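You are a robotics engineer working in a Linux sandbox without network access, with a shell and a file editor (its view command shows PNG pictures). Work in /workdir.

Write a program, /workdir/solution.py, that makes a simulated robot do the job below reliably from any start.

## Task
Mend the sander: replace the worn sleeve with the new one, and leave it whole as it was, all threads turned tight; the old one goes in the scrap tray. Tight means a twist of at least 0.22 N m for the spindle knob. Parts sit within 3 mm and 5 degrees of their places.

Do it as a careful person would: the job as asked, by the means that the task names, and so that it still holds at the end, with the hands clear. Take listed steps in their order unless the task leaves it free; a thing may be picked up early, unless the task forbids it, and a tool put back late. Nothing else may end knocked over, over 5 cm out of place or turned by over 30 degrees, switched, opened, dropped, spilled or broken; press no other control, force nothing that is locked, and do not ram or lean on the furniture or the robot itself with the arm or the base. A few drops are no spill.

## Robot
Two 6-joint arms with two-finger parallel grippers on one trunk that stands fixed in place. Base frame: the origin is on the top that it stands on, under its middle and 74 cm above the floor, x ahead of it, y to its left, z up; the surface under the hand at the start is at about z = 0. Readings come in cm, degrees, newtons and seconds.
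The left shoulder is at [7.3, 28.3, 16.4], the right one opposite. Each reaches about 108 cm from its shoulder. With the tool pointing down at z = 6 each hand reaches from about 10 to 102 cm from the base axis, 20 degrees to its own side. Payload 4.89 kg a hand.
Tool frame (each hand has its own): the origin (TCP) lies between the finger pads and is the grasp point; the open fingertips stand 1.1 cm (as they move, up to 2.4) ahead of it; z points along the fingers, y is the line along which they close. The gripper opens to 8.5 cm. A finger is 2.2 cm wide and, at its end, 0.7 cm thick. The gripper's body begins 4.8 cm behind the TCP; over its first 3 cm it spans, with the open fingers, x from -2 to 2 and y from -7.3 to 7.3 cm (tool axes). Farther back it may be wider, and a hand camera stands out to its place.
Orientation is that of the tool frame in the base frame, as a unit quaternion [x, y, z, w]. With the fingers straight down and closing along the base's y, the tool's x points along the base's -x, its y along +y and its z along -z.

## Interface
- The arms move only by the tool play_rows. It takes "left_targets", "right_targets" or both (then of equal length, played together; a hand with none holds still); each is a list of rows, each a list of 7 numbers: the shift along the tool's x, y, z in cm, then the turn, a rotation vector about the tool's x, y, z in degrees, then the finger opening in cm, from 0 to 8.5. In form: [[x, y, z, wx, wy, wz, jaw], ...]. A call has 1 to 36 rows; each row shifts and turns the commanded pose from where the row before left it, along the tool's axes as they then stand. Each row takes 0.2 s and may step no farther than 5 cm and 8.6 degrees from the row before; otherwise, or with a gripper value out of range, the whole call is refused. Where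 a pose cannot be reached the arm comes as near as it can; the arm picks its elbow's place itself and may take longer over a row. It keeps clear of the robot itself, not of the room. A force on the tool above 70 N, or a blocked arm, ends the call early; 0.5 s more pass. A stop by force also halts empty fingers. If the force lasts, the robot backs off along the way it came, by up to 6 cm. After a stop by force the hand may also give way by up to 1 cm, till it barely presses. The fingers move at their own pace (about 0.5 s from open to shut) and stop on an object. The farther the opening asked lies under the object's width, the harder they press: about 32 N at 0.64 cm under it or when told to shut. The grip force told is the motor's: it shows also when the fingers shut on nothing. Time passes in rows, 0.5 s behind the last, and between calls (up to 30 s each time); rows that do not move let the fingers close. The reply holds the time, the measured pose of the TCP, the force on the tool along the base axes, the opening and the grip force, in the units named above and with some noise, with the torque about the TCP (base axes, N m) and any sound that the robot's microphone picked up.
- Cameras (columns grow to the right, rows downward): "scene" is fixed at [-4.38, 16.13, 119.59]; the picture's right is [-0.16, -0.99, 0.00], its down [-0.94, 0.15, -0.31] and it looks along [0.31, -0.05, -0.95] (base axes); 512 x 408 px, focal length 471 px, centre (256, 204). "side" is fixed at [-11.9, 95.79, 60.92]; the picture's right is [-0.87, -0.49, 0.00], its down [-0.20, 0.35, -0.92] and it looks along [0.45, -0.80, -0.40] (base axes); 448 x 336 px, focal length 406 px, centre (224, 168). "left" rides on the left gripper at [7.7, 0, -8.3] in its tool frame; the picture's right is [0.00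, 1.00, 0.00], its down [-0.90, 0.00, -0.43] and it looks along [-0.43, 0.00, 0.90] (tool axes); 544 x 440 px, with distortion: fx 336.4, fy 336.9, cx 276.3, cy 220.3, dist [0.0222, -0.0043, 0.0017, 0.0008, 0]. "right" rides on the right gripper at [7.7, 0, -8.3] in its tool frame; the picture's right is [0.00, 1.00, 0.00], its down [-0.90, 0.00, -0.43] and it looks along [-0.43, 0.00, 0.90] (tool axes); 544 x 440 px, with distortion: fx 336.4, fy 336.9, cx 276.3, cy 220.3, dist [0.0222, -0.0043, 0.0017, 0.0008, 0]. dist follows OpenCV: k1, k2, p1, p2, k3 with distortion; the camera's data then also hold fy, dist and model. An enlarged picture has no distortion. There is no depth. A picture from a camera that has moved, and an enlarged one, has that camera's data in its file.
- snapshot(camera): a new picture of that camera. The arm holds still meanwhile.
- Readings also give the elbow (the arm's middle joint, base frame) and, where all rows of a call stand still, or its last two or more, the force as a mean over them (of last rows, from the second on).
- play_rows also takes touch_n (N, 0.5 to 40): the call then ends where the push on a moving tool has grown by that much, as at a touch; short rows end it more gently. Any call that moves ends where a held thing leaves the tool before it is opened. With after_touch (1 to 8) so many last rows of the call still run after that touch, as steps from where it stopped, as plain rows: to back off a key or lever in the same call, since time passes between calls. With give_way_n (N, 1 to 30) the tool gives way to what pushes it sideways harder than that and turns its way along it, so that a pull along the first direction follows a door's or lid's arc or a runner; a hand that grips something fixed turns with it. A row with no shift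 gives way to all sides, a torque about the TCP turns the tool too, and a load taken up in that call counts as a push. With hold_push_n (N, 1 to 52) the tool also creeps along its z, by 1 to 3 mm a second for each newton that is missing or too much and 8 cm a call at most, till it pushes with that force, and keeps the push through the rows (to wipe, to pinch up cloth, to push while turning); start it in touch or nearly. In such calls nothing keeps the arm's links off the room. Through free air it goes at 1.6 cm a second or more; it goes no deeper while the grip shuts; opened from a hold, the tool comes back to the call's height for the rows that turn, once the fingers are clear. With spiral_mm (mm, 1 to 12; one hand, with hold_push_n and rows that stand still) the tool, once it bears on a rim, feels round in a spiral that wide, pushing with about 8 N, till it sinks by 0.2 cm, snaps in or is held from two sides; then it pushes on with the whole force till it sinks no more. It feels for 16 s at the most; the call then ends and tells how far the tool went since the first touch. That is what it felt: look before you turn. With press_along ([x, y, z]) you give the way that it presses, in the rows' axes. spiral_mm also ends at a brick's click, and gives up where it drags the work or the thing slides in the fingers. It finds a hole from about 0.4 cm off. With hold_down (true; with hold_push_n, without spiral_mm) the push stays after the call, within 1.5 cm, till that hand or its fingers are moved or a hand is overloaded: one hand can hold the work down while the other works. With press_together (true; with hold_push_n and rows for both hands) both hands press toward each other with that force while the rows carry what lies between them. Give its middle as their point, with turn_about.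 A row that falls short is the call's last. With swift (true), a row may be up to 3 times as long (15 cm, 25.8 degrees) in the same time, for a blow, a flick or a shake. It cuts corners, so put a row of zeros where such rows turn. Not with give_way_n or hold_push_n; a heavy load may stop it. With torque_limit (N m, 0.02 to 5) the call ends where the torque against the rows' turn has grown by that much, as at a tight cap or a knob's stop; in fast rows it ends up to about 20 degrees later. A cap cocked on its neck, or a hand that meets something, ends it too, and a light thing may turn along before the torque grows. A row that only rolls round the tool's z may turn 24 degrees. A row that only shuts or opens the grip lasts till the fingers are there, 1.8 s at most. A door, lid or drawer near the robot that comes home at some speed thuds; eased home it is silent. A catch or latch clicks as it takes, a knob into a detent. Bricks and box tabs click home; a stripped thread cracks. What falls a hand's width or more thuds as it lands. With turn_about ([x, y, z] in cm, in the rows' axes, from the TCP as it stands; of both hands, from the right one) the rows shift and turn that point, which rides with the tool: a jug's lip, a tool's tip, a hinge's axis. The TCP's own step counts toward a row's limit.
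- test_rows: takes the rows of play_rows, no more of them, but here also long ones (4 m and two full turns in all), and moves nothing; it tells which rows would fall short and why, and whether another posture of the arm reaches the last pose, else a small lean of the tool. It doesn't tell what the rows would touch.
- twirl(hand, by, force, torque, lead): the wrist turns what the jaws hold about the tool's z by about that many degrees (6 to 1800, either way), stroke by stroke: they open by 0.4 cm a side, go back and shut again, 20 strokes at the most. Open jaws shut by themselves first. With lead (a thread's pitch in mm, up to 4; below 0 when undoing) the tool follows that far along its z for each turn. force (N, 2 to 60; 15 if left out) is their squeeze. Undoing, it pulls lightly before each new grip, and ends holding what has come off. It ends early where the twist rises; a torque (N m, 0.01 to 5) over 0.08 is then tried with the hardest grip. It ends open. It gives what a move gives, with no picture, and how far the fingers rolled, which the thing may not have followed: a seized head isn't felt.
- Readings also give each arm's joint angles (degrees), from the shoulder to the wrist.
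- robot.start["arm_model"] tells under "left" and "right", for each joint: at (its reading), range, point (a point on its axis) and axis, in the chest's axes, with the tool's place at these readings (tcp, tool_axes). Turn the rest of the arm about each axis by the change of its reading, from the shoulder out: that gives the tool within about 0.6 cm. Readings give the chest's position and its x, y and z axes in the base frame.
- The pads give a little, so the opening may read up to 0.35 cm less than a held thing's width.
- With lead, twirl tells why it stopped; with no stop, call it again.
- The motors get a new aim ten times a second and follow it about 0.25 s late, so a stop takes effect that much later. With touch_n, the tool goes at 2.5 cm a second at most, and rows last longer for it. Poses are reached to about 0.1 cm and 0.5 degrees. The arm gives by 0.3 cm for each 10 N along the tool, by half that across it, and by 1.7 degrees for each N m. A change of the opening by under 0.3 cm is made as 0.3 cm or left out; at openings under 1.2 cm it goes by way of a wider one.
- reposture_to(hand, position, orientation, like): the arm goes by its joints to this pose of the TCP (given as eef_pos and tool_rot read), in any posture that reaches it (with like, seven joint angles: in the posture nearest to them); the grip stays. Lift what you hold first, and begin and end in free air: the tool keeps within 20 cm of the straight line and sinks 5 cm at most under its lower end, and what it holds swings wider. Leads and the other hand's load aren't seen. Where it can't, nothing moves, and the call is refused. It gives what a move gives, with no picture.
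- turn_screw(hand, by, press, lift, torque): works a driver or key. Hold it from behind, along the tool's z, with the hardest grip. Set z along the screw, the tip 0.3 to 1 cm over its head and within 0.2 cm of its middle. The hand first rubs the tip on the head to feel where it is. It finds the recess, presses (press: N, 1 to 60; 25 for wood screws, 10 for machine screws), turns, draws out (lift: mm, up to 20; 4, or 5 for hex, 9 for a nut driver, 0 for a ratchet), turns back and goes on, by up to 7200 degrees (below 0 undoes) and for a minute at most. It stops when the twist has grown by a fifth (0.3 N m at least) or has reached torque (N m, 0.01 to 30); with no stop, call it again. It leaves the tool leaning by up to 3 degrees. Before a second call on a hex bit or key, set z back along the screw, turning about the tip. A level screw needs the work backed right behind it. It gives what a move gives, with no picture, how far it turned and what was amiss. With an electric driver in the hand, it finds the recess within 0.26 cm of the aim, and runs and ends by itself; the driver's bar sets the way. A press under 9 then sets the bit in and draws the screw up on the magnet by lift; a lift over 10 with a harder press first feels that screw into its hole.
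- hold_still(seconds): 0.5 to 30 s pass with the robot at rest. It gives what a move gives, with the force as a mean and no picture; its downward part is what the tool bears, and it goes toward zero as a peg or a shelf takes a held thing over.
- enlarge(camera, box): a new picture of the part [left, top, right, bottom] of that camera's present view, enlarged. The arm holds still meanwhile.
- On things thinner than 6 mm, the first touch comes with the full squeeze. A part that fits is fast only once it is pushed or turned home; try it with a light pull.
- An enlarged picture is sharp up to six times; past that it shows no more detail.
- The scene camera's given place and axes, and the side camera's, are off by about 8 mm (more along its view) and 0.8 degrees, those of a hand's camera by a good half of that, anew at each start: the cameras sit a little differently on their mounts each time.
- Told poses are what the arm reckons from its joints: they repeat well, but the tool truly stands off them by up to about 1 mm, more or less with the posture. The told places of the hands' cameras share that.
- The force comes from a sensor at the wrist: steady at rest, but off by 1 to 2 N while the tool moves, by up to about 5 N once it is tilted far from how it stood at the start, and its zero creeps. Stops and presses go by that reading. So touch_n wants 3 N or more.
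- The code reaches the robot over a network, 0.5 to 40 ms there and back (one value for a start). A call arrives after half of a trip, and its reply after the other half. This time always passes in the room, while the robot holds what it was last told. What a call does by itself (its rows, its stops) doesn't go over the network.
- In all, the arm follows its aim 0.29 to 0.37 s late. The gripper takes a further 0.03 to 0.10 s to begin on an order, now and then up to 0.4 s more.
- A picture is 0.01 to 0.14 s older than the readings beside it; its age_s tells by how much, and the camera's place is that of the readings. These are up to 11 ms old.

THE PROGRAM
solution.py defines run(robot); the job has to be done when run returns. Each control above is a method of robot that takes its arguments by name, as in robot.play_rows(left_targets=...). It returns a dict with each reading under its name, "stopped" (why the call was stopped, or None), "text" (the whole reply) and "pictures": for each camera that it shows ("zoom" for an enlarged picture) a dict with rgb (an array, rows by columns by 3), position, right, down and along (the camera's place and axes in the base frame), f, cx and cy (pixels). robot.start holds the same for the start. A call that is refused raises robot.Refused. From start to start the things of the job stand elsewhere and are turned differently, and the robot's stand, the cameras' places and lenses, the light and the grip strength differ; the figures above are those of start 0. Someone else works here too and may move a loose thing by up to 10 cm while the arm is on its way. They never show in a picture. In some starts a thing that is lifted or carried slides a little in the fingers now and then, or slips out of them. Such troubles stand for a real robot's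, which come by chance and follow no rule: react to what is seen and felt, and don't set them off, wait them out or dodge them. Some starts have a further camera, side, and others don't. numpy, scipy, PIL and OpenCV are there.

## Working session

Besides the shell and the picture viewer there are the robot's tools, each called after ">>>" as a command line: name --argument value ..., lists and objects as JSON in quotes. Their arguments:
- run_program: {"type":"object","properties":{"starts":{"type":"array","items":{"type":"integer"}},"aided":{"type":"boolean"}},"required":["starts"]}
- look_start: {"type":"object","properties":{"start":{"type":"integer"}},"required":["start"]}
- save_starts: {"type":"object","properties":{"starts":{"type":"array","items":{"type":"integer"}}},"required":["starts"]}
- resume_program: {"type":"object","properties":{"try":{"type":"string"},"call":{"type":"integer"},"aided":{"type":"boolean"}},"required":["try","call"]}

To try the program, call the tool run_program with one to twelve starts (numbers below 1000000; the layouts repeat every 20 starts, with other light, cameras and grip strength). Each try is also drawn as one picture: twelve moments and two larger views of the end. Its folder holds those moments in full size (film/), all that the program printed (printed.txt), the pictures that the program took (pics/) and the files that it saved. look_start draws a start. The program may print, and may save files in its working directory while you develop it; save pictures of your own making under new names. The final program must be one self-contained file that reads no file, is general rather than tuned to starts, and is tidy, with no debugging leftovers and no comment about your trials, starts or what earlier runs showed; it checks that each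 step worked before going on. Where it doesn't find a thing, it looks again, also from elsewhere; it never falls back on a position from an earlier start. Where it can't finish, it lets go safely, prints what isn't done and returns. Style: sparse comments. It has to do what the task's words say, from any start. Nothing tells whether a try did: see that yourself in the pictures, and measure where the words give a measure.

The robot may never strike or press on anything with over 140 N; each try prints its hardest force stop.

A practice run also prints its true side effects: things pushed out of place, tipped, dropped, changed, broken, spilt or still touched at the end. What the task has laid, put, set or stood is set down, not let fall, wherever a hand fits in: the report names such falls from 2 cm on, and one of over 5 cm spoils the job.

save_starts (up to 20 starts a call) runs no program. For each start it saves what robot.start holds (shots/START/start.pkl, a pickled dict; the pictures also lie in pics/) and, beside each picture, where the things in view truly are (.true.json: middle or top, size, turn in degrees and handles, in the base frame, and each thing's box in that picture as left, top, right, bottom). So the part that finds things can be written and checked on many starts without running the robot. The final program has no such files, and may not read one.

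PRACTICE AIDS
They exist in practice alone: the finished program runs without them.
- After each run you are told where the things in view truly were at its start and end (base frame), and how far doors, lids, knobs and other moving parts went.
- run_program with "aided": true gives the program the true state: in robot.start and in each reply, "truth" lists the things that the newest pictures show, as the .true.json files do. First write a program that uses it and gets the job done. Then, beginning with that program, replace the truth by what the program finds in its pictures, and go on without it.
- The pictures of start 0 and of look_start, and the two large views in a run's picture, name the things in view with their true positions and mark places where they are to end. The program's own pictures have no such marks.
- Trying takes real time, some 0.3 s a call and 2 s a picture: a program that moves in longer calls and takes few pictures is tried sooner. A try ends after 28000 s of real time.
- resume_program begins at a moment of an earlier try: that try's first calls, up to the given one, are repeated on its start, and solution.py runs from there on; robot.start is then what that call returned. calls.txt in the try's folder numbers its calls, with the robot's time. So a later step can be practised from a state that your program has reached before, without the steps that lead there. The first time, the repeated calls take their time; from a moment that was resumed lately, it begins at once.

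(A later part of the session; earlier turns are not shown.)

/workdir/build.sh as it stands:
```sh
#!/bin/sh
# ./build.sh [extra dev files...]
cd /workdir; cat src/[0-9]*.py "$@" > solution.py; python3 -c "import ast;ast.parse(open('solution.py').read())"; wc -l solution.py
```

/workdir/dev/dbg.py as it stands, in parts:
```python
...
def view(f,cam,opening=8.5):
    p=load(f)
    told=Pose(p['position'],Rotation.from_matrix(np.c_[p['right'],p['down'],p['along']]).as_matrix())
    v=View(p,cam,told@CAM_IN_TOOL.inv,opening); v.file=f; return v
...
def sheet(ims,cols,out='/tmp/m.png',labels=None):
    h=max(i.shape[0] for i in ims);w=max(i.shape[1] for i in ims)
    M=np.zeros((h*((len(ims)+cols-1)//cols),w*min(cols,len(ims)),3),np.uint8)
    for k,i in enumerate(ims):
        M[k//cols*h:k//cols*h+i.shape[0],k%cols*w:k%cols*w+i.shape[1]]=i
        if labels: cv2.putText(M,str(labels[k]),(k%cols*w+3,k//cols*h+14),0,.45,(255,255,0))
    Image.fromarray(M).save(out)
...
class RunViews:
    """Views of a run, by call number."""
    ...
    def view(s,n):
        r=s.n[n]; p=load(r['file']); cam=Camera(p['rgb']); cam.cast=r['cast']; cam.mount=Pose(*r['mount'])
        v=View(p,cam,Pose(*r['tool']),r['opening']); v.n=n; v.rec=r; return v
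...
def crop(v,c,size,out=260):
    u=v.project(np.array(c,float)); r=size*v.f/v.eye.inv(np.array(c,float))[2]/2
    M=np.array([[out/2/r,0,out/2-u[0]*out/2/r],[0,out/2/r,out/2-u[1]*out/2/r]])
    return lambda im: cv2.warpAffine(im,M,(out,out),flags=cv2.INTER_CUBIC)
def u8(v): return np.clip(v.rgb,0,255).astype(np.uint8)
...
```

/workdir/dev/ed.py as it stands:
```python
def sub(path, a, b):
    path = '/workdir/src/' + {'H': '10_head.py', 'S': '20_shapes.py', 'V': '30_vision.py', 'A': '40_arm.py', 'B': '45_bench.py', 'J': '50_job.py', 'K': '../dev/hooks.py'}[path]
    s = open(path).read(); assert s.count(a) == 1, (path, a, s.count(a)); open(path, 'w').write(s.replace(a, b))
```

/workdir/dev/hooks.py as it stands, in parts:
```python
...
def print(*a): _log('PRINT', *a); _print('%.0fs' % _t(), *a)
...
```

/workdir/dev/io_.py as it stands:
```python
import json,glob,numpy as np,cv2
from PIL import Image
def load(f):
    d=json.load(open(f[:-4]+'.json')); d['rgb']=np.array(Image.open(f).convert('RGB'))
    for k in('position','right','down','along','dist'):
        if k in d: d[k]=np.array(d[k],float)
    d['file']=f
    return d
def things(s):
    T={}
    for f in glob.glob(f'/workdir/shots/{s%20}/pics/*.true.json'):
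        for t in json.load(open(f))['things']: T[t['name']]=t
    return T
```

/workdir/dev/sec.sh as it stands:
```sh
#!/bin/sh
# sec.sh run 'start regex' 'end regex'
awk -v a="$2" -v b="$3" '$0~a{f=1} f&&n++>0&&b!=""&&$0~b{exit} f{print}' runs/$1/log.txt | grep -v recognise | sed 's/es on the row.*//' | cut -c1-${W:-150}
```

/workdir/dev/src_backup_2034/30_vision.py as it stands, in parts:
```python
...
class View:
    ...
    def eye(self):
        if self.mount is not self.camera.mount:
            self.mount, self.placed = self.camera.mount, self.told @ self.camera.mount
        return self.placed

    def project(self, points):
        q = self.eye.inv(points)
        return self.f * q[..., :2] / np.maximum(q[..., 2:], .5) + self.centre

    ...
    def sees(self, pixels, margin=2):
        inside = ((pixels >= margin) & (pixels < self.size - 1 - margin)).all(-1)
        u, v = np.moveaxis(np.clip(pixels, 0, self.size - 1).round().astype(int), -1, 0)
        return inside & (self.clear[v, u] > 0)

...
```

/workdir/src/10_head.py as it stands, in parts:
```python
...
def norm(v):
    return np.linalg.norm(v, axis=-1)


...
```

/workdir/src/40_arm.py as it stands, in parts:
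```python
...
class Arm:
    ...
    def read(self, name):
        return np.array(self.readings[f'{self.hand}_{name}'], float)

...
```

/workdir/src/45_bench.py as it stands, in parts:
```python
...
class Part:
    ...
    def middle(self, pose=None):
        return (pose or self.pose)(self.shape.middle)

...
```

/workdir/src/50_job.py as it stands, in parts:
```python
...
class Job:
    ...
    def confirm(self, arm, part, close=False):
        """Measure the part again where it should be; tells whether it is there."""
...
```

>>> run_program --starts '[3,4,5,6,7,8,9,25]' --aided true

```text
start 3: the program ran to its end; ended at 123 s after 109 calls; force stops 0; side effects: none; picture: runs/019_start3/film.png
truly, at the start (base frame, cm): new sleeve middle [40.6, -38.6, 3.8], turned -49.0 degrees; collar washer middle [33.2, -4.0, 19.7], turned -90.0 degrees; spindle guard middle [35.9, -4.0, 19.0], turned -90.0 degrees; spindle knob middle [33.2, -4.0, 21.6], turned -90.0 degrees; worn sleeve middle [33.2, -4.0, 15.2], turned -90.0 degrees; scrap top [35.2, 21.0, 0.4], turned -87.0 degrees; scrap tray middle [35.2, 21.0, 1.5], turned -87.0 degrees
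truly, at the end (base frame, cm): new sleeve middle [40.6, -38.6, 3.8], turned -49.0 degrees; collar washer middle [33.2, -4.0, 19.7], turned -90.0 degrees; spindle guard middle [20.9, -21.3, 3.9], turned -102.0 degrees; spindle knob middle [33.2, -4.0, 21.6], turned -90.0 degrees; worn sleeve middle [33.2, -4.0, 15.2], turned -90.0 degrees; scrap top [35.2, 21.0, 0.4], turned -87.0 degrees
70s guard: injected drop at [ 31. -24.   3.]; trying again
    guard true ([20.9, -21.3, 3.9], 78) found (array([ 21.1, -21.3,   4. ]), 78) 
117s Not done: take the guard off and what follows (the guard is out of reach).

start 4: the program ran to its end; ended at 345 s after 317 calls; force stops 0; side effects: none; picture: runs/019_start4/film.png
truly, at the start (base frame, cm): new sleeve middle [42.9, -13.5, 3.8], turned 4.0 degrees; collar washer middle [33.2, 11.0, 19.7], turned -90.0 degrees; spindle guard middle [35.9, 11.0, 19.0], turned -90.0 degrees; spindle knob middle [33.2, 11.0, 21.6], turned -90.0 degrees; worn sleeve middle [33.2, 11.0, 15.2], turned -90.0 degrees; scrap top [35.2, 36.0, 0.4], turned -87.0 degrees; leaflet middle [64.4, 37.5, 13.3], turned -94.0 degrees
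truly, at the end (base frame, cm): new sleeve middle [42.9, -13.5, 3.8], turned 4.0 degrees; collar washer middle [33.2, 11.0, 19.7], turned -90.0 degrees; spindle guard middle [28.0, -12.0, 7.8], turned -105.0 degrees; spindle knob middle [31.4, -3.2, 1.5], turned 158.0 degrees; worn sleeve middle [33.2, 11.0, 15.2], turned -90.0 degrees; scrap top [35.2, 36.0, 0.4], turned -87.0 degrees
187s knob: injected drop at [33.  5. 24.]; trying again
    knob true ([31.4, -3.2, 1.5], 62) found (array([31.4, -3.3,  1.5]), 63) 
340s Not done: take the knob off and what follows (the knob is out of reach).

start 5: the program ran to its end; ended at 676 s after 659 calls; force stops 0; side effects: sp worn was dropped, not set down; picture: runs/019_start5/film.png
truly, at the start (base frame, cm): new sleeve middle [38.8, -45.2, 3.8], turned -10.0 degrees; collar washer middle [28.2, -9.0, 19.7], turned -90.0 degrees; spindle guard middle [30.9, -9.0, 19.0], turned -90.0 degrees; spindle knob middle [28.2, -9.0, 21.6], turned -90.0 degrees; worn sleeve middle [28.2, -9.0, 15.2], turned -90.0 degrees; scrap top [30.2, 16.0, 0.4], turned -87.0 degrees; wood stain tin middle [63.7, -58.0, 5.9], turned -54.0 degrees
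truly, at the end (base frame, cm): rubber drum middle [28.2, -9.0, 15.2], turned -91.0 degrees; new sleeve middle [38.8, -45.2, 3.8], turned -10.0 degrees; collar washer middle [19.0, 16.0, 0.7], turned 140.0 degrees; spindle guard middle [32.0, -29.1, 7.8], turned -120.0 degrees; spindle knob middle [46.9, -8.9, 1.2], turned 155.0 degrees; worn sleeve middle [31.5, 5.3, 5.0], turned 33.0 degrees; scrap top [30.2, 16.0, 0.4], turned -87.0 degrees
184s knob: injected drop at [ 40. -10.  24.]; trying again
    knob true ([39.1, -3.2, 12.7], 62) found (array([39.2, -3.1, 12.7]), 62) 
305s washer: injected drop at [18. 16. 12.]; trying again
392s worn sleeve: injected drop at [29.  2. 24.]; trying again
    worn sleeve true ([31.5, 5.3, 5.0], 130) found (array([32.2,  5.1,  3.5]), 68) 
493s worn sleeve: it has moved; trying again
    worn sleeve true ([31.5, 5.3, 5.0], 130) found (array([28.2, -9. , 14.8]), 1) seated
522s worn sleeve: it did not come between the fingers; trying again
    worn sleeve true ([31.5, 5.3, 5.0], 130) found (array([28.2, -8.9, 14.8]), 1) seated
542s worn sleeve: it did not come between the fingers; trying again
    worn sleeve true ([31.5, 5.3, 5.0], 130) found (array([28.2, -8.9, 14.8]), 1) seated
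564s worn sleeve: it did not come between the fingers; trying again
    worn sleeve true ([31.5, 5.3, 5.0], 130) found (array([28.2, -8.9, 14.8]), 1) seated
585s worn sleeve: it did not come between the fingers; trying again
    worn sleeve true ([31.5, 5.3, 5.0], 130) found (array([28.2, -8.9, 14.8]), 1) seated
609s worn sleeve: it did not come between the fingers; trying again
    worn sleeve true ([31.5, 5.3, 5.0], 130) found (array([28.2, -8.9, 14.8]), 1) seated
630s worn sleeve: it did not come between the fingers; trying again
    worn sleeve true ([31.5, 5.3, 5.0], 130) found (array([28.2, -8.9, 14.8]), 1) seated
650s worn sleeve: it did not come between the fingers; trying again
    worn sleeve true ([31.5, 5.3, 5.0], 130) found (array([28.2, -8.9, 14.8]), 1) seated
670s worn sleeve: it did not come between the fingers; trying again
670s Not done: scrap the worn sleeve and what follows (the worn sleeve could not be handled).

start 6: the program ran to its end; ended at 835 s after 754 calls; force stops 0; side effects: none; picture: runs/019_start6/film.png
truly, at the start (base frame, cm): new sleeve middle [43.3, -22.9, 3.8], turned -113.0 degrees; collar washer middle [33.2, -4.0, 19.7], turned -90.0 degrees; spindle guard middle [35.9, -4.0, 19.0], turned -90.0 degrees; spindle knob middle [33.2, -4.0, 21.6], turned -90.0 degrees; worn sleeve middle [33.2, -4.0, 15.2], turned -90.0 degrees; scrap top [35.2, 21.0, 0.4], turned -87.0 degrees
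truly, at the end (base frame, cm): new sleeve middle [33.2, -4.0, 15.2], turned -80.0 degrees; collar washer middle [33.1, -4.0, 19.7], turned -157.0 degrees; spindle guard middle [29.0, -24.0, 7.8], turned -120.0 degrees; spindle knob middle [45.2, -7.4, 1.5], turned 153.0 degrees; worn sleeve middle [35.2, 21.0, 4.2], turned -64.0 degrees
213s washer: injected drop at [ 35. -18.  24.]; trying again
323s worn sleeve: injected drop at [33. -4. 24.]; trying again
454s knob: injected drop at [51. -4. 13.]; trying again
    knob true ([45.2, -7.4, 1.5], 62) found (array([34.5, -6.1, 12.3]), 179) 
621s knob: it has moved; trying again
    knob true ([45.2, -7.4, 1.5], 62) found (array([45.2, -7.3,  1.4]), 62) 
835s Not done: fit the knob and what follows (the knob is out of reach).

start 7: the program ran to its end; ended at 748 s after 715 calls; force stops 0; side effects: none; picture: runs/019_start7/film.png
truly, at the start (base frame, cm): new sleeve middle [28.6, -15.8, 3.8], turned 172.0 degrees; collar washer middle [33.2, 1.0, 19.7], turned -90.0 degrees; spindle guard middle [35.9, 1.0, 19.0], turned -90.0 degrees; spindle knob middle [33.2, 1.0, 21.6], turned -90.0 degrees; worn sleeve middle [33.2, 1.0, 15.2], turned -90.0 degrees; scrap top [35.2, 26.0, 0.4], turned -87.0 degrees; leaflet middle [62.1, 36.8, 13.3], turned -75.0 degrees; scrap tray middle [35.2, 26.0, 1.5], turned -87.0 degrees
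truly, at the end (base frame, cm): rubber drum middle [33.2, 1.0, 15.2], turned -90.0 degrees; new sleeve middle [28.6, -15.8, 3.8], turned 172.0 degrees; collar washer middle [51.1, -3.0, 0.7], turned -44.0 degrees; spindle guard middle [43.1, -20.1, 7.8], turned 45.0 degrees; spindle knob middle [33.1, -31.0, 1.2], turned 14.0 degrees; worn sleeve middle [33.4, 2.5, 21.8], turned -90.0 degrees; scrap top [35.2, 26.0, 0.4], turned -87.0 degrees
67s guard: injected drop at [ 41. -19.  15.]; trying again
    guard true ([31.9, -31.8, 3.6], 90) found (array([ 31.8, -31.7,   3.6]), 90) 
348s worn sleeve: injected drop at [33.  6. 24.]; trying again
    worn sleeve true ([33.4, 2.5, 21.8], 22) found None 
740s Not done: scrap the worn sleeve and what follows (the worn sleeve is nowhere to be seen).

start 8: the program ran to its end; ended at 402 s after 389 calls; force stops 0; side effects: sp worn was dropped, not set down; picture: runs/019_start8/film.png
truly, at the start (base frame, cm): new sleeve middle [29.9, -18.4, 3.8], turned -45.0 degrees; collar washer middle [23.2, 1.0, 19.7], turned -90.0 degrees; spindle guard middle [25.9, 1.0, 19.0], turned -90.0 degrees; spindle knob middle [23.2, 1.0, 21.6], turned -90.0 degrees; worn sleeve middle [23.2, 1.0, 15.2], turned -90.0 degrees; scrap top [25.2, 26.0, 0.4], turned -87.0 degrees; leaflet middle [51.3, 30.4, 13.3], turned -80.0 degrees; wood stain tin middle [58.7, -48.0, 5.9], turned -54.0 degrees
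truly, at the end (base frame, cm): rubber drum middle [23.2, 1.0, 15.2], turned -89.0 degrees; new sleeve middle [29.9, -18.4, 3.8], turned -45.0 degrees; collar washer middle [47.0, -16.0, 0.7], turned -35.0 degrees; spindle guard middle [44.1, -1.1, 7.8], turned -120.0 degrees; spindle knob middle [34.0, -33.1, 1.2], turned -7.0 degrees; worn sleeve middle [32.3, 16.0, 2.1], turned -96.0 degrees; scrap top [25.2, 26.0, 0.4], turned -87.0 degrees; leaflet middle [51.3, 30.4, 13.3], turned -80.0 degrees
214s washer: injected drop at [ 47. -16.  18.]; trying again
297s washer: it slipped out of the fingers; trying again
362s worn sleeve: injected drop at [25. 20. 24.]; trying again
    worn sleeve true ([32.3, 16.0, 2.1], 90) found (array([26.6, 16.7,  2.2]), 89) 
402s Not done: scrap the worn sleeve and what follows (the worn sleeve is out of reach).

start 9: the program ran to its end; ended at 724 s after 607 calls; force stops 0; side effects: none; picture: runs/019_start9/film.png
truly, at the start (base frame, cm): new sleeve middle [14.5, -22.1, 3.8], turned 126.0 degrees; collar washer middle [23.2, -4.0, 19.7], turned -90.0 degrees; spindle guard middle [25.9, -4.0, 19.0], turned -90.0 degrees; spindle knob middle [23.2, -4.0, 21.6], turned -90.0 degrees; worn sleeve middle [23.2, -4.0, 15.2], turned -90.0 degrees; scrap top [25.2, 21.0, 0.4], turned -87.0 degrees; leaflet middle [46.4, 27.5, 13.3], turned -92.0 degrees; wood stain tin middle [58.7, -53.0, 5.9], turned -54.0 degrees
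truly, at the end (base frame, cm): new sleeve middle [14.5, -22.1, 3.8], turned 126.0 degrees; collar washer middle [23.2, -4.0, 19.7], turned -90.0 degrees; spindle guard middle [30.1, -25.0, 7.8], turned -120.0 degrees; spindle knob middle [40.7, 13.3, 1.5], turned -45.0 degrees; worn sleeve middle [23.2, -4.0, 15.2], turned -90.0 degrees; scrap top [25.2, 21.0, 0.4], turned -87.0 degrees; leaflet middle [46.4, 27.5, 13.3], turned -92.0 degrees
191s knob: injected drop at [43. -6.  6.]; trying again
    knob true ([40.7, 13.3, 1.5], 180) found None 
718s Not done: take the knob off and what follows (the knob is nowhere to be seen).

start 25: the program ran to its end; ended at 426 s after 382 calls; force stops 0; side effects: none; picture: runs/019_start25/film.png
truly, at the start (base frame, cm): new sleeve middle [38.8, -45.2, 3.8], turned -10.0 degrees; collar washer middle [28.2, -9.0, 19.7], turned -90.0 degrees; spindle guard middle [30.9, -9.0, 19.0], turned -90.0 degrees; spindle knob middle [28.2, -9.0, 21.6], turned -90.0 degrees; worn sleeve middle [28.2, -9.0, 15.2], turned -90.0 degrees; scrap top [30.2, 16.0, 0.4], turned -87.0 degrees
truly, at the end (base frame, cm): new sleeve middle [38.8, -45.2, 3.8], turned -10.0 degrees; collar washer middle [28.2, -9.0, 19.7], turned -90.0 degrees; spindle guard middle [31.9, -29.0, 7.8], turned -120.0 degrees; spindle knob middle [58.5, -7.2, 1.6], turned 27.0 degrees; worn sleeve middle [28.2, -9.0, 15.2], turned -90.0 degrees; scrap top [30.2, 16.0, 0.4], turned -87.0 degrees
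203s knob: injected drop at [37. -9. 24.]; trying again
    knob true ([58.5, -7.2, 1.6], 90) found (array([58.5, -7.1,  1.6]), 92) 
258s knob: it has moved; trying again
    knob true ([58.5, -7.2, 1.6], 90) found (array([58.5, -7.1,  1.7]), 91) 
276s knob: it has moved; trying again
    knob true ([58.5, -7.2, 1.6], 90) found (array([58.5, -7.1,  1.7]), 92) 
298s knob: it has moved; trying again
    knob true ([58.5, -7.2, 1.6], 90) found (array([58.5, -7.1,  1.6]), 92) 
320s knob: it has moved; trying again
    knob true ([58.5, -7.2, 1.6], 90) found (array([58.5, -7.1,  1.7]), 92) 
342s knob: it has moved; trying again
    knob true ([58.5, -7.2, 1.6], 90) found (array([58.5, -7.1,  1.7]), 92) 
361s knob: it has moved; trying again
    knob true ([58.5, -7.2, 1.6], 90) found (array([58.5, -7.1,  1.7]), 92) 
383s knob: it has moved; trying again
    knob true ([58.5, -7.2, 1.6], 90) found (array([58.5, -7.1,  1.6]), 92) 
402s knob: it has moved; trying again
    knob true ([58.5, -7.2, 1.6], 90) found (array([58.5, -7.1,  1.6]), 92) 
420s knob: it has moved; trying again
420s Not done: take the knob off and what follows (the knob could not be handled).
```

```bash
cd /workdir && W=170 dev/sec.sh 019_start3 'DROP' '' | grep -v '   #[0-9]* [lr] n' | head -50; echo; W=170 dev/sec.sh 019_start25 'DROP' '' | grep -v '   #[0-9]* [lr] n' | grep -v 'fit examine' | head -16
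```

```text
  70.1 DROP guard at [ 32.64 -24.84  18.84]
  70.1 PRINT guard: injected drop at [ 31. -24.   3.]; trying again
  72.6 > search guard [ 32.95 -24.92  10.85] 
  72.6 > examine guard [ 32.95 -24.92   7.79]
  80.6   fit examine spindle guard v69 sup 0.50 [ 16.02 -19.98  -0.4 ] y166.2 t83.6 d [-0.06  0.04 -0.05] ERR [ 2.34 -0.44 -0.74] tilt 78
  80.6   fit examine spindle guard v69 sup 0.58 [ 15.93 -20.25   7.64] y-10.9 t104.3 d [-0.06 -0.18 -0.14] ERR [ 1.75 -0.42 -0.8 ] tilt 78
  80.6   fit examine spindle guard v69 sup 0.54 [ 15.22 -20.04   7.65] y-11.1 t103.3 d [-0.09 -0.32 -0.13] ERR [ 1.1  -0.29 -0.67] tilt 78
  80.6 < examine False
  85.7 > examine guard [ 21.25 -21.37   3.93]
  92.4   fit examine spindle guard v80 sup 0.98 [ 27.99 -22.77  -0.27] y-11.7 t78.2 d [-0.01  0.3   0.07] ERR [0.18 0.   0.08] tilt 78
  92.4   fit examine spindle guard v80 sup 0.38 [ 16.38 -20.25  -0.31] y168.1 t81.2 d [-0.43 -0.17  0.03] ERR [ 2.59 -0.51 -0.35] tilt 78
  92.4   fit examine spindle guard v80 sup 0.43 [ 28.77 -23.05   7.78] y168.3 t102.9 d [0.24 0.25 0.  ] ERR [ 1.06 -0.2  -0.49] tilt 78
  92.4   fit examine spindle guard v80 sup 0.68 [ 16.49 -20.34   7.58] y-11.1 t103.7 d [ 0.46 -0.39 -0.2 ] ERR [ 2.35 -0.51 -0.8 ] tilt 78
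  92.4   fit examine spindle guard v80 sup 0.98 [ 27.99 -22.77  -0.27] y-11.7 t78.2 d [-0.04  0.32  0.07] ERR [0.18 0.   0.08] tilt 78
  92.4   fit examine spindle guard v80 sup 0.37 [ 16.33 -20.23  -0.3 ] y168.0 t81.7 d [-0.11 -0.22  0.04] ERR [ 2.57 -0.51 -0.39] tilt 78
  92.4   fit examine spindle guard v80 sup 0.60 [ 15.86 -20.2    7.56] y-11.2 t103.7 d [-0.01 -0.39 -0.22] ERR [ 1.73 -0.36 -0.81] tilt 78
  92.4   fit examine spindle guard v80 sup 0.47 [ 27.92 -22.83   7.75] y168.1 t98.9 d [-0.1   0.24 -0.03] ERR [-0.08  0.05 -0.03] tilt 78
  92.4 < examine True
  92.4   roomiest right guard 20 map 2 None
  99.0 > study_sander left
 116.9   fit study_sander sander v90 sup 0.97 [33.11 -3.97  0.  ] y-0.1 t0.0 d [-0.16  0.03  0.  ] mount [ 0.27 -0.1   0.02] [ 0.64  0.36 -0.  ]
 116.9   fit study_sander sander v90 sup 0.91 [33.12 -3.99  0.  ] y0.3 t0.0 d [ 0.01 -0.02  0.  ] mount [ 0.23 -0.15  0.07] [ 0.53  0.5  -0.29]
 116.9   roomiest left guard 20 map 3 None
 116.9 PRINT Not done: take the guard off and what follows (the guard is out of reach).

 203.2 DROP knob at [36.76 -9.35 26.91]
 203.2 PRINT knob: injected drop at [37. -9. 24.]; trying again
 206.1 > search knob [36.82 -9.43 24.96] 
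 206.1 > examine knob [36.82 -9.43 12.38]
 214.3 < examine False
 214.3 > on_spindle knob
 223.7   fit on_spindle spindle knob v183 sup 0.16 [28.46 -8.93 20.38] y0.1 t1.3 d [ 0.13  0.02 -0.02] ERR [-30.02  -1.73  19.95] tilt 90
 223.7   fit on_spindle spindle knob v183 sup 0.07 [28.34 -8.93 20.92] y0.1 t0.3 d [ 0.02  0.02 -0.08] ERR [-30.15  -1.72  20.5 ] tilt 90
 223.7   fit on_spindle spindle knob v183 sup 0.03 [28.3  -8.99 21.59] y0.1 t0.4 d [-0.02 -0.04 -0.01] ERR [-30.2   -1.8   21.16] tilt 90
 223.7   fit on_spindle spindle knob v183 sup 0.03 [28.29 -8.96 22.25] y0.1 t0.3 d [-0.03 -0.    0.05] ERR [-30.22  -1.76  21.83] tilt 90
 223.7   fit on_spindle spindle knob v183 sup 0.05 [28.33 -8.97 22.78] y0.1 t0.2 d [ 0.   -0.01 -0.02] ERR [-30.17  -1.77  22.36] tilt 90
 223.7   fit on_spindle spindle knob v183 sup 0.00 [28.32 -8.95 23.4 ] y0.1 t0.0 d [-0. -0. -0.] ERR [-30.18  -1.75  22.97] tilt 90
 223.7 < on_spindle False
 228.8 > examine knob [59.   -6.97  1.53]
 242.5 < examine True
 242.5   roomiest right knob 36 map 3 yaw 115 pitch -18 twist 95 crowd 0.0
```

```bash
cd /workdir && python3 - <<'EOF'
exec(open('dev/dbg.py').read())
ims=[]
for s in (3,4,5,6,7,8,9,25):
    fs=sorted(glob.glob(f'runs/019_start{s}/film/*'))
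    if s==3: print(fs)
EOF
```

```text
['runs/019_start3/film/00_0s.png', 'runs/019_start3/film/01_12s.png', 'runs/019_start3/film/02_25s.png', 'runs/019_start3/film/03_33s.png', 'runs/019_start3/film/04_44s.png', 'runs/019_start3/film/05_55s.png', 'runs/019_start3/film/06_68s.png', 'runs/019_start3/film/07_81s.png', 'runs/019_start3/film/08_92s.png', 'runs/019_start3/film/09_99s.png', 'runs/019_start3/film/10_112s.png', 'runs/019_start3/film/11_123s.png']
```

```bash
cd /workdir && python3 - <<'EOF'
exec(open('dev/dbg.py').read())
ims=[];L=[]
for s in (3,4,5,6,7,8,9,25):
    R=RunViews(f'019_start{s}')
    nm={3:'spindle guard',4:'spindle knob',5:'worn sleeve',6:'spindle knob',7:'worn sleeve',8:'worn sleeve',9:'spindle knob',25:'spindle knob'}[s]
    c=[r for r in R.recs if nm in r['truth']][-1]['truth'][nm]['centre']
    best=None
    for r in R.recs:
        if 'file' not in r or r['zoom'] or nm not in r['truth'] or norm(np.array(r['truth'][nm]['centre'])-c)>.5: continue
        v=R.view(r['n']); u=v.project(np.array(c))
        if not v.sees(u[None],30)[0]: continue
        d=norm(v.eye.p-c)
        if best is None or d<best[0]: best=(d,v)
    if best: ims.append(crop(best[1],c,26,330)(u8(best[1]))); L.append(f'{s} v{best[1].n} d{best[0]:.0f}')
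sheet(ims,4,labels=L)
EOF
W=170 dev/sec.sh 019_start25 'roomiest right knob 36' '' | grep -v 'fit examine' | head -16
```

```text
 242.5   roomiest right knob 36 map 3 yaw 115 pitch -18 twist 95 crowd 0.0
 242.5 > take right knob [58.99 -8.06  3.03] y115.2 t162.0 pitch -18
 247.1    #203 r n9  p[59.63, -9.52, 17.59] F[-0.7, 0.8, 0.5] M-0.010 op5.42 g0.1  
 248.4    #204 r n3  p[59.61, -9.44, 7.81] F[-0.2, 0.7, 1.4] M0.010 op5.42 g0.0  
 248.4   fit confirm spindle knob v205 sup 0.67 [57.89 -6.08  1.65] y-63.4 t91.4 d [-0.14 -0.07 -0.  ] ERR [-0.09  0.08  0.02] tilt 90
 249.4    #206 r n1  p[59.55, -9.37, 7.29] F[-0.6, 0.5, 1.0] M-0.020 op5.42 g0.1  
 250.4    #207 r n1  p[59.54, -9.38, 7.28] F[-0.5, 0.5, 1.0] M-0.010 op5.42 g0.0  
 251.3    #208 r n1  p[59.56, -9.28, 7.28] F[-0.7, 0.2, 1.1] M-0.020 op5.42 g0.0  
 252.2    #209 r n1  p[59.54, -9.38, 7.38] F[0.2, 0.6, 1.2] M0.000 op5.42 g0.0  
 254.8    #210 r n9 {'touch_n': 6} p[58.88, -8.14, 3.14] F[-0.5, 0.5, 1.4] M-0.020 op5.42 g0.0  
 255.7    #211 r n1  p[58.87, -8.14, 3.05] F[-0.5, 0.2, 1.2] M-0.020 op5.42 g0.0  
 256.6    #212 r n1  p[58.9, -8.04, 3.05] F[-0.6, 0.2, 1.4] M-0.030 op5.42 g0.1  
 257.6    #213 r n1  p[58.96, -8.15, 3.05] F[-0.3, 0.5, 0.7] M-0.010 op5.42 g0.0  
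 258.5    #214 r n1  p[58.87, -8.13, 3.03] F[-0.1, 0.4, 0.6] M0.010 op5.42 g0.1  
 258.5   fit confirm spindle knob v215 sup 0.32 [57.9  -6.19  1.71] y-63.0 t90.6 d [ 0.01 -0.11  0.06] ERR [-0.07 -0.03  0.1 ] tilt 90
 258.5 PRINT knob: it has moved; trying again
```

View /tmp/m.png

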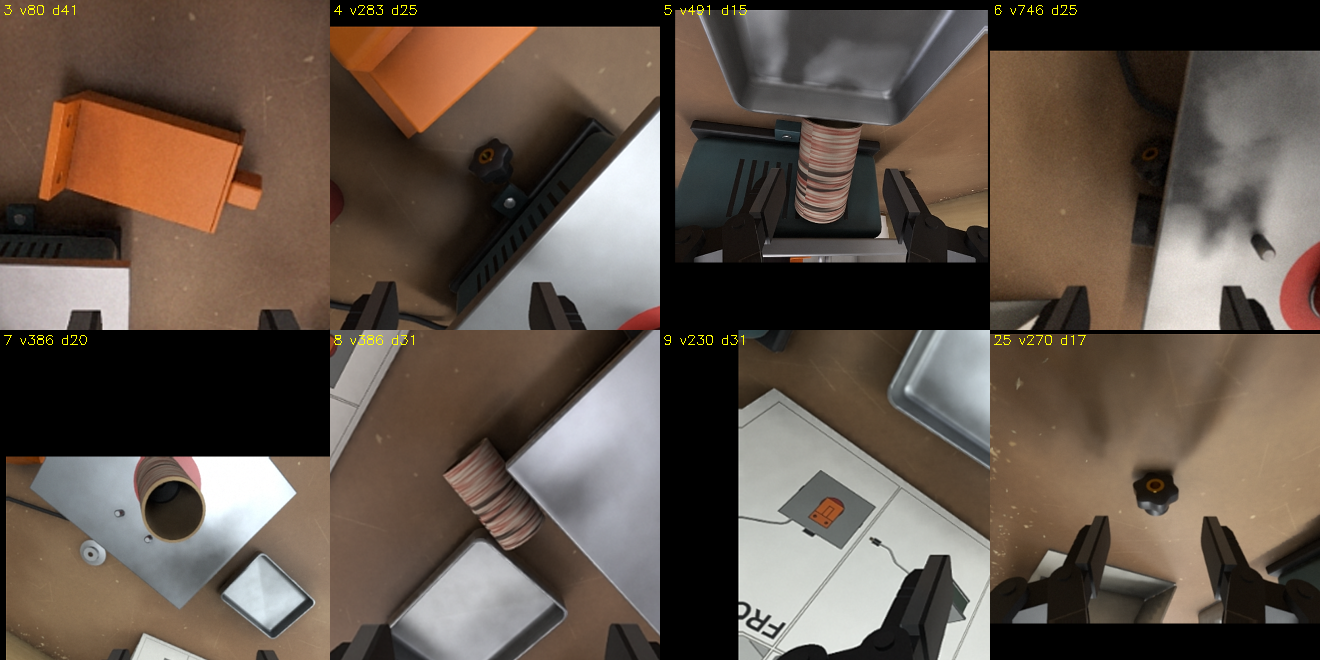

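```bash
cd /workdir && grep -h 'fit on_spindle worn' runs/019_start5/log.txt runs/019_start6/log.txt runs/019_start7/log.txt runs/018*/log.txt | awk '{print $1,$6,$8}' | sort -k2,2 -k3,3r | awk '!s[$2]++'; grep -n 'DROP worn' runs/019_start[567]/log.txt runs/018*/log.txt
PYTHONPATH=dev python3 - <<'EOF'
from ed import sub
sub('J', """        if not (part.seated or self.confirm(arm, part, close=True)) or norm(part.middle() - aim) > .5:
""", """        if not (part.seated or self.confirm(arm, part, close=True) or part.askew) or norm(part.middle() - aim) > .5:
""")
EOF
./build.sh dev/hooks.py
```

```text
332.2 v310 0.70
361.8 v368 0.43
405.8 v416 0.48
505.4 v471 0.73
508.0 v503 0.52
530.3 v523 0.54
550.0 v541 0.53
572.2 v562 0.52
593.5 v582 0.54
617.4 v605 0.51
638.6 v625 0.52
658.2 v643 0.52
runs/019_start5/log.txt:496: 392.1 DROP worn sleeve at [29.09  2.2  31.59]
runs/019_start6/log.txt:340: 322.9 DROP worn sleeve at [33.06 -4.03 31.5 ]
runs/019_start7/log.txt:355: 347.9 DROP worn sleeve at [33.57  6.02 31.63]
runs/018_start2/log.txt:352: 304.4 DROP worn sleeve at [24.44 21.08 31.6 ]
runs/018_start6/log.txt:602: 496.1 DROP worn sleeve at [33.05 -4.09 31.64]
1507 solution.py
```

>>> run_program --starts '[40,41,42,43,44,45,46,47,48,49,50,51]' --aided true

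```text
start 40: the program ran to its end; ended at 491 s after 449 calls; force stops 0; side effects: none; picture: runs/020_start40/film.png
truly, at the start (base frame, cm): new sleeve middle [27.1, -17.9, 3.8], turned -77.0 degrees; collar washer middle [23.2, 6.0, 19.7], turned -90.0 degrees; spindle guard middle [25.9, 6.0, 19.0], turned -90.0 degrees; spindle knob middle [23.2, 6.0, 21.6], turned -90.0 degrees; worn sleeve middle [23.2, 6.0, 15.2], turned -90.0 degrees; scrap top [25.2, 31.0, 0.4], turned -87.0 degrees; leaflet middle [55.3, 41.1, 13.3], turned -85.0 degrees
truly, at the end (base frame, cm): new sleeve middle [23.2, 6.0, 15.2], turned -62.0 degrees; collar washer middle [23.2, 5.9, 19.7], turned -10.0 degrees; spindle guard middle [25.9, 6.0, 19.0], turned -90.0 degrees; spindle knob middle [23.2, 6.0, 21.6], turned 69.0 degrees; worn sleeve middle [25.3, 31.0, 4.2], turned -45.0 degrees; scrap top [25.2, 31.0, 0.4], turned -87.0 degrees; leaflet middle [55.3, 41.1, 13.3], turned -85.0 degrees
284s new sleeve: it has moved; trying again
486s The sander is mended.

start 41: the program ran to its end; ended at 522 s after 532 calls; force stops 0; side effects: none; picture: runs/020_start41/film.png
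truly, at the start (base frame, cm): new sleeve middle [38.7, -21.4, 3.8], turned -102.0 degrees; collar washer middle [28.2, -4.0, 19.7], turned -90.0 degrees; spindle guard middle [30.9, -4.0, 19.0], turned -90.0 degrees; spindle knob middle [28.2, -4.0, 21.6], turned -90.0 degrees; worn sleeve middle [28.2, -4.0, 15.2], turned -90.0 degrees; scrap top [30.2, 21.0, 0.4], turned -87.0 degrees; leaflet middle [52.4, 33.8, 13.3], turned -97.0 degrees
truly, at the end (base frame, cm): new sleeve middle [28.2, -4.0, 15.2], turned -72.0 degrees; collar washer middle [28.2, -3.9, 19.7], turned -9.0 degrees; spindle guard middle [30.9, -4.0, 19.0], turned -90.0 degrees; spindle knob middle [28.2, -4.0, 21.6], turned 56.0 degrees; worn sleeve middle [30.2, 21.1, 4.2], turned -14.0 degrees; leaflet middle [52.4, 33.8, 13.3], turned -97.0 degrees
517s The sander is mended.

start 42: the program ran to its end; ended at 538 s after 459 calls; force stops 0; side effects: none; picture: runs/020_start42/film.png
truly, at the start (base frame, cm): new sleeve middle [19.3, -21.0, 3.8], turned 95.0 degrees; collar washer middle [23.2, 6.0, 19.7], turned -90.0 degrees; spindle guard middle [25.9, 6.0, 19.0], turned -90.0 degrees; spindle knob middle [23.2, 6.0, 21.6], turned -90.0 degrees; worn sleeve middle [23.2, 6.0, 15.2], turned -90.0 degrees; scrap top [25.2, 31.0, 0.4], turned -87.0 degrees; leaflet middle [53.8, 45.9, 13.3], turned -88.0 degrees
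truly, at the end (base frame, cm): new sleeve middle [23.2, 5.9, 15.2], turned 124.0 degrees; collar washer middle [23.2, 6.0, 19.7], turned -80.0 degrees; spindle guard middle [26.0, 6.1, 19.0], turned -90.0 degrees; spindle knob middle [23.2, 6.0, 21.6], turned 68.0 degrees; worn sleeve middle [25.3, 31.0, 4.2], turned -27.0 degrees; leaflet middle [53.8, 45.9, 13.3], turned -88.0 degrees
533s The sander is mended.

start 43: the program ran to its end; ended at 495 s after 485 calls; force stops 0; side effects: none; picture: runs/020_start43/film.png
truly, at the start (base frame, cm): new sleeve middle [40.6, -38.5, 3.8], turned -49.0 degrees; collar washer middle [33.2, -4.0, 19.7], turned -90.0 degrees; spindle guard middle [35.9, -4.0, 19.0], turned -90.0 degrees; spindle knob middle [33.2, -4.0, 21.6], turned -90.0 degrees; worn sleeve middle [33.2, -4.0, 15.2], turned -90.0 degrees; scrap top [35.2, 21.0, 0.4], turned -87.0 degrees; leaflet middle [58.9, 36.4, 13.3], turned -84.0 degrees
truly, at the end (base frame, cm): new sleeve middle [33.2, -4.0, 15.2], turned 9.0 degrees; collar washer middle [33.3, -4.0, 19.7], turned 175.0 degrees; spindle guard middle [35.9, -3.9, 19.0], turned -90.0 degrees; spindle knob middle [33.2, -4.0, 21.6], turned 81.0 degrees; worn sleeve middle [35.1, 21.1, 4.2], turned -15.0 degrees; scrap top [35.2, 21.0, 0.4], turned -87.0 degrees
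490s The sander is mended.

start 44: the program ran to its end; ended at 537 s after 497 calls; force stops 0; side effects: none; picture: runs/020_start44/film.png
truly, at the start (base frame, cm): new sleeve middle [42.9, -13.6, 3.8], turned 4.0 degrees; collar washer middle [33.2, 11.0, 19.7], turned -90.0 degrees; spindle guard middle [35.9, 11.0, 19.0], turned -90.0 degrees; spindle knob middle [33.2, 11.0, 21.6], turned -90.0 degrees; worn sleeve middle [33.2, 11.0, 15.2], turned -90.0 degrees; scrap top [35.2, 36.0, 0.4], turned -87.0 degrees; leaflet middle [64.4, 37.4, 13.3], turned -95.0 degrees; scrap tray middle [35.2, 36.0, 1.5], turned -87.0 degrees
truly, at the end (base frame, cm): new sleeve middle [33.2, 11.0, 15.2], turned 31.0 degrees; collar washer middle [33.2, 10.9, 19.7], turned 65.0 degrees; spindle guard middle [35.9, 11.0, 19.0], turned -91.0 degrees; spindle knob middle [33.2, 11.0, 21.6], turned 70.0 degrees; worn sleeve middle [35.3, 36.0, 4.2], turned -43.0 degrees; scrap top [35.2, 36.0, 0.4], turned -87.0 degrees
341s washer: it has moved; trying again
532s The sander is mended.

start 45: the program ran to its end; ended at 549 s after 472 calls; force stops 0; side effects: none; picture: runs/020_start45/film.png
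truly, at the start (base frame, cm): new sleeve middle [38.8, -45.2, 3.8], turned -10.0 degrees; collar washer middle [28.2, -9.0, 19.7], turned -90.0 degrees; spindle guard middle [30.9, -9.0, 19.0], turned -90.0 degrees; spindle knob middle [28.2, -9.0, 21.6], turned -90.0 degrees; worn sleeve middle [28.2, -9.0, 15.2], turned -90.0 degrees; scrap top [30.2, 16.0, 0.4], turned -87.0 degrees; wood stain tin middle [63.7, -58.0, 5.9], turned -54.0 degrees
truly, at the end (base frame, cm): new sleeve middle [28.2, -9.0, 15.2], turned 62.0 degrees; collar washer middle [28.1, -9.0, 19.7], turned 35.0 degrees; spindle guard middle [30.9, -9.0, 19.0], turned -90.0 degrees; spindle knob middle [28.2, -9.0, 21.6], turned -38.0 degrees; worn sleeve middle [30.2, 16.0, 4.2], turned -60.0 degrees; scrap top [30.2, 16.0, 0.4], turned -87.0 degrees
308s new sleeve: it has moved; trying again
544s The sander is mended.

start 46: the program ran to its end; ended at 662 s after 577 calls; force stops 0; side effects: none; picture: runs/020_start46/film.png
truly, at the start (base frame, cm): new sleeve middle [43.3, -22.8, 3.8], turned -113.0 degrees; collar washer middle [33.2, -4.0, 19.7], turned -90.0 degrees; spindle guard middle [35.9, -4.0, 19.0], turned -90.0 degrees; spindle knob middle [33.2, -4.0, 21.6], turned -90.0 degrees; worn sleeve middle [33.2, -4.0, 15.2], turned -90.0 degrees; scrap top [35.2, 21.0, 0.4], turned -87.0 degrees
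truly, at the end (base frame, cm): new sleeve middle [33.2, -4.0, 15.2], turned -85.0 degrees; collar washer middle [33.2, -4.0, 19.7], turned -81.0 degrees; spindle guard middle [35.9, -3.9, 19.0], turned -91.0 degrees; spindle knob middle [33.2, -4.0, 21.6], turned 64.0 degrees; worn sleeve middle [35.1, 20.9, 4.2], turned -59.0 degrees; scrap top [35.2, 21.0, 0.4], turned -87.0 degrees
65s guard: it slipped out of the fingers; trying again
308s washer: it is stuck; trying again
310s washer: the fingers are empty; trying again
452s washer: it has moved; trying again
657s The sander is mended.

start 47: the program ran to its end; ended at 508 s after 470 calls; force stops 0; side effects: none; picture: runs/020_start47/film.png
truly, at the start (base frame, cm): new sleeve middle [28.6, -15.9, 3.8], turned 172.0 degrees; collar washer middle [33.2, 1.0, 19.7], turned -90.0 degrees; spindle guard middle [35.9, 1.0, 19.0], turned -90.0 degrees; spindle knob middle [33.2, 1.0, 21.6], turned -90.0 degrees; worn sleeve middle [33.2, 1.0, 15.2], turned -90.0 degrees; scrap top [35.2, 26.0, 0.4], turned -87.0 degrees; leaflet middle [62.1, 36.8, 13.3], turned -75.0 degrees; scrap tray middle [35.2, 26.0, 1.5], turned -87.0 degrees
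truly, at the end (base frame, cm): new sleeve middle [33.2, 1.0, 15.2], turned -173.0 degrees; collar washer middle [33.2, 1.0, 19.7], turned -30.0 degrees; spindle guard middle [36.0, 1.0, 19.0], turned -90.0 degrees; spindle knob middle [33.2, 1.0, 21.6], turned 78.0 degrees; worn sleeve middle [35.2, 26.0, 4.2], turned -47.0 degrees
338s knob: it has moved; trying again
502s The sander is mended.

start 48: the program ran to its end; ended at 553 s after 488 calls; force stops 0; side effects: none; picture: runs/020_start48/film.png
truly, at the start (base frame, cm): new sleeve middle [29.9, -18.4, 3.8], turned -45.0 degrees; collar washer middle [23.2, 1.0, 19.7], turned -90.0 degrees; spindle guard middle [25.9, 1.0, 19.0], turned -90.0 degrees; spindle knob middle [23.2, 1.0, 21.6], turned -90.0 degrees; worn sleeve middle [23.2, 1.0, 15.2], turned -90.0 degrees; scrap top [25.2, 26.0, 0.4], turned -87.0 degrees; leaflet middle [51.2, 30.4, 13.3], turned -80.0 degrees
truly, at the end (base frame, cm): new sleeve middle [23.2, 1.0, 15.2], turned -17.0 degrees; collar washer middle [23.2, 1.1, 19.7], turned -75.0 degrees; spindle guard middle [25.9, 1.0, 19.0], turned -90.0 degrees; spindle knob middle [23.2, 1.0, 21.6], turned 63.0 degrees; worn sleeve middle [25.2, 26.0, 4.2], turned -45.0 degrees; leaflet middle [51.2, 30.4, 13.3], turned -80.0 degrees
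363s knob: it has moved; trying again
548s The sander is mended.

start 49: the program ran to its end; ended at 534 s after 473 calls; force stops 0; side effects: none; picture: runs/020_start49/film.png
truly, at the start (base frame, cm): new sleeve middle [14.5, -22.1, 3.8], turned 127.0 degrees; collar washer middle [23.2, -4.0, 19.7], turned -90.0 degrees; spindle guard middle [25.9, -4.0, 19.0], turned -90.0 degrees; spindle knob middle [23.2, -4.0, 21.6], turned -90.0 degrees; worn sleeve middle [23.2, -4.0, 15.2], turned -90.0 degrees; leaflet middle [46.4, 27.5, 13.3], turned -92.0 degrees
truly, at the end (base frame, cm): new sleeve middle [23.2, -4.0, 15.2], turned 132.0 degrees; collar washer middle [23.1, -4.0, 19.7], turned -96.0 degrees; spindle guard middle [25.9, -3.9, 19.0], turned -90.0 degrees; spindle knob middle [23.2, -4.0, 21.6], turned 80.0 degrees; worn sleeve middle [25.2, 20.9, 4.2], turned -61.0 degrees; leaflet middle [46.4, 27.5, 13.3], turned -92.0 degrees
62s guard: the fingers are empty; trying again
529s The sander is mended.

start 50: the program ran to its end; ended at 680 s after 791 calls; force stops 0; side effects: none; picture: runs/020_start50/film.png
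truly, at the start (base frame, cm): new sleeve middle [39.1, -28.4, 3.8], turned 163.0 degrees; collar washer middle [28.2, -4.0, 19.7], turned -90.0 degrees; spindle guard middle [30.9, -4.0, 19.0], turned -90.0 degrees; spindle knob middle [28.2, -4.0, 21.6], turned -90.0 degrees; worn sleeve middle [28.2, -4.0, 15.2], turned -90.0 degrees; scrap top [30.2, 21.0, 0.4], turned -87.0 degrees
truly, at the end (base frame, cm): rubber drum middle [28.2, -4.0, 15.2], turned -90.0 degrees; new sleeve middle [28.2, -4.0, 15.2], turned -168.0 degrees; collar washer middle [31.7, -27.5, 1.5], turned 170.0 degrees; spindle guard middle [29.0, -24.0, 7.8], turned -120.0 degrees; spindle knob middle [47.1, -3.9, 1.2], turned 44.0 degrees; worn sleeve middle [30.2, 20.9, 4.2], turned -44.0 degrees; scrap top [30.2, 21.0, 0.4], turned -87.0 degrees; leaflet middle [55.1, 33.9, 13.3], turned -87.0 degrees
333s washer: it slipped out of the fingers; trying again
674s Not done: fit the washer and what follows (the washer is nowhere to be seen).

start 51: the program ran to its end; ended at 523 s after 481 calls; force stops 0; side effects: none; picture: runs/020_start51/film.png
truly, at the start (base frame, cm): new sleeve middle [30.1, -21.1, 3.8], turned -37.0 degrees; collar washer middle [23.2, -4.0, 19.7], turned -90.0 degrees; spindle guard middle [25.9, -4.0, 19.0], turned -90.0 degrees; spindle knob middle [23.2, -4.0, 21.6], turned -90.0 degrees; worn sleeve middle [23.2, -4.0, 15.2], turned -90.0 degrees; scrap top [25.2, 21.0, 0.4], turned -87.0 degrees; leaflet middle [45.9, 28.2, 13.3], turned -92.0 degrees
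truly, at the end (base frame, cm): new sleeve middle [23.1, -4.0, 15.2], turned -5.0 degrees; collar washer middle [23.2, -3.9, 19.7], turned -114.0 degrees; spindle guard middle [25.9, -4.0, 19.0], turned -90.0 degrees; spindle knob middle [23.2, -4.0, 21.6], turned 133.0 degrees; worn sleeve middle [25.2, 21.0, 4.2], turned -45.0 degrees; scrap top [25.2, 21.0, 0.4], turned -87.0 degrees; leaflet middle [45.9, 28.2, 13.3], turned -92.0 degrees
517s The sander is mended.
```

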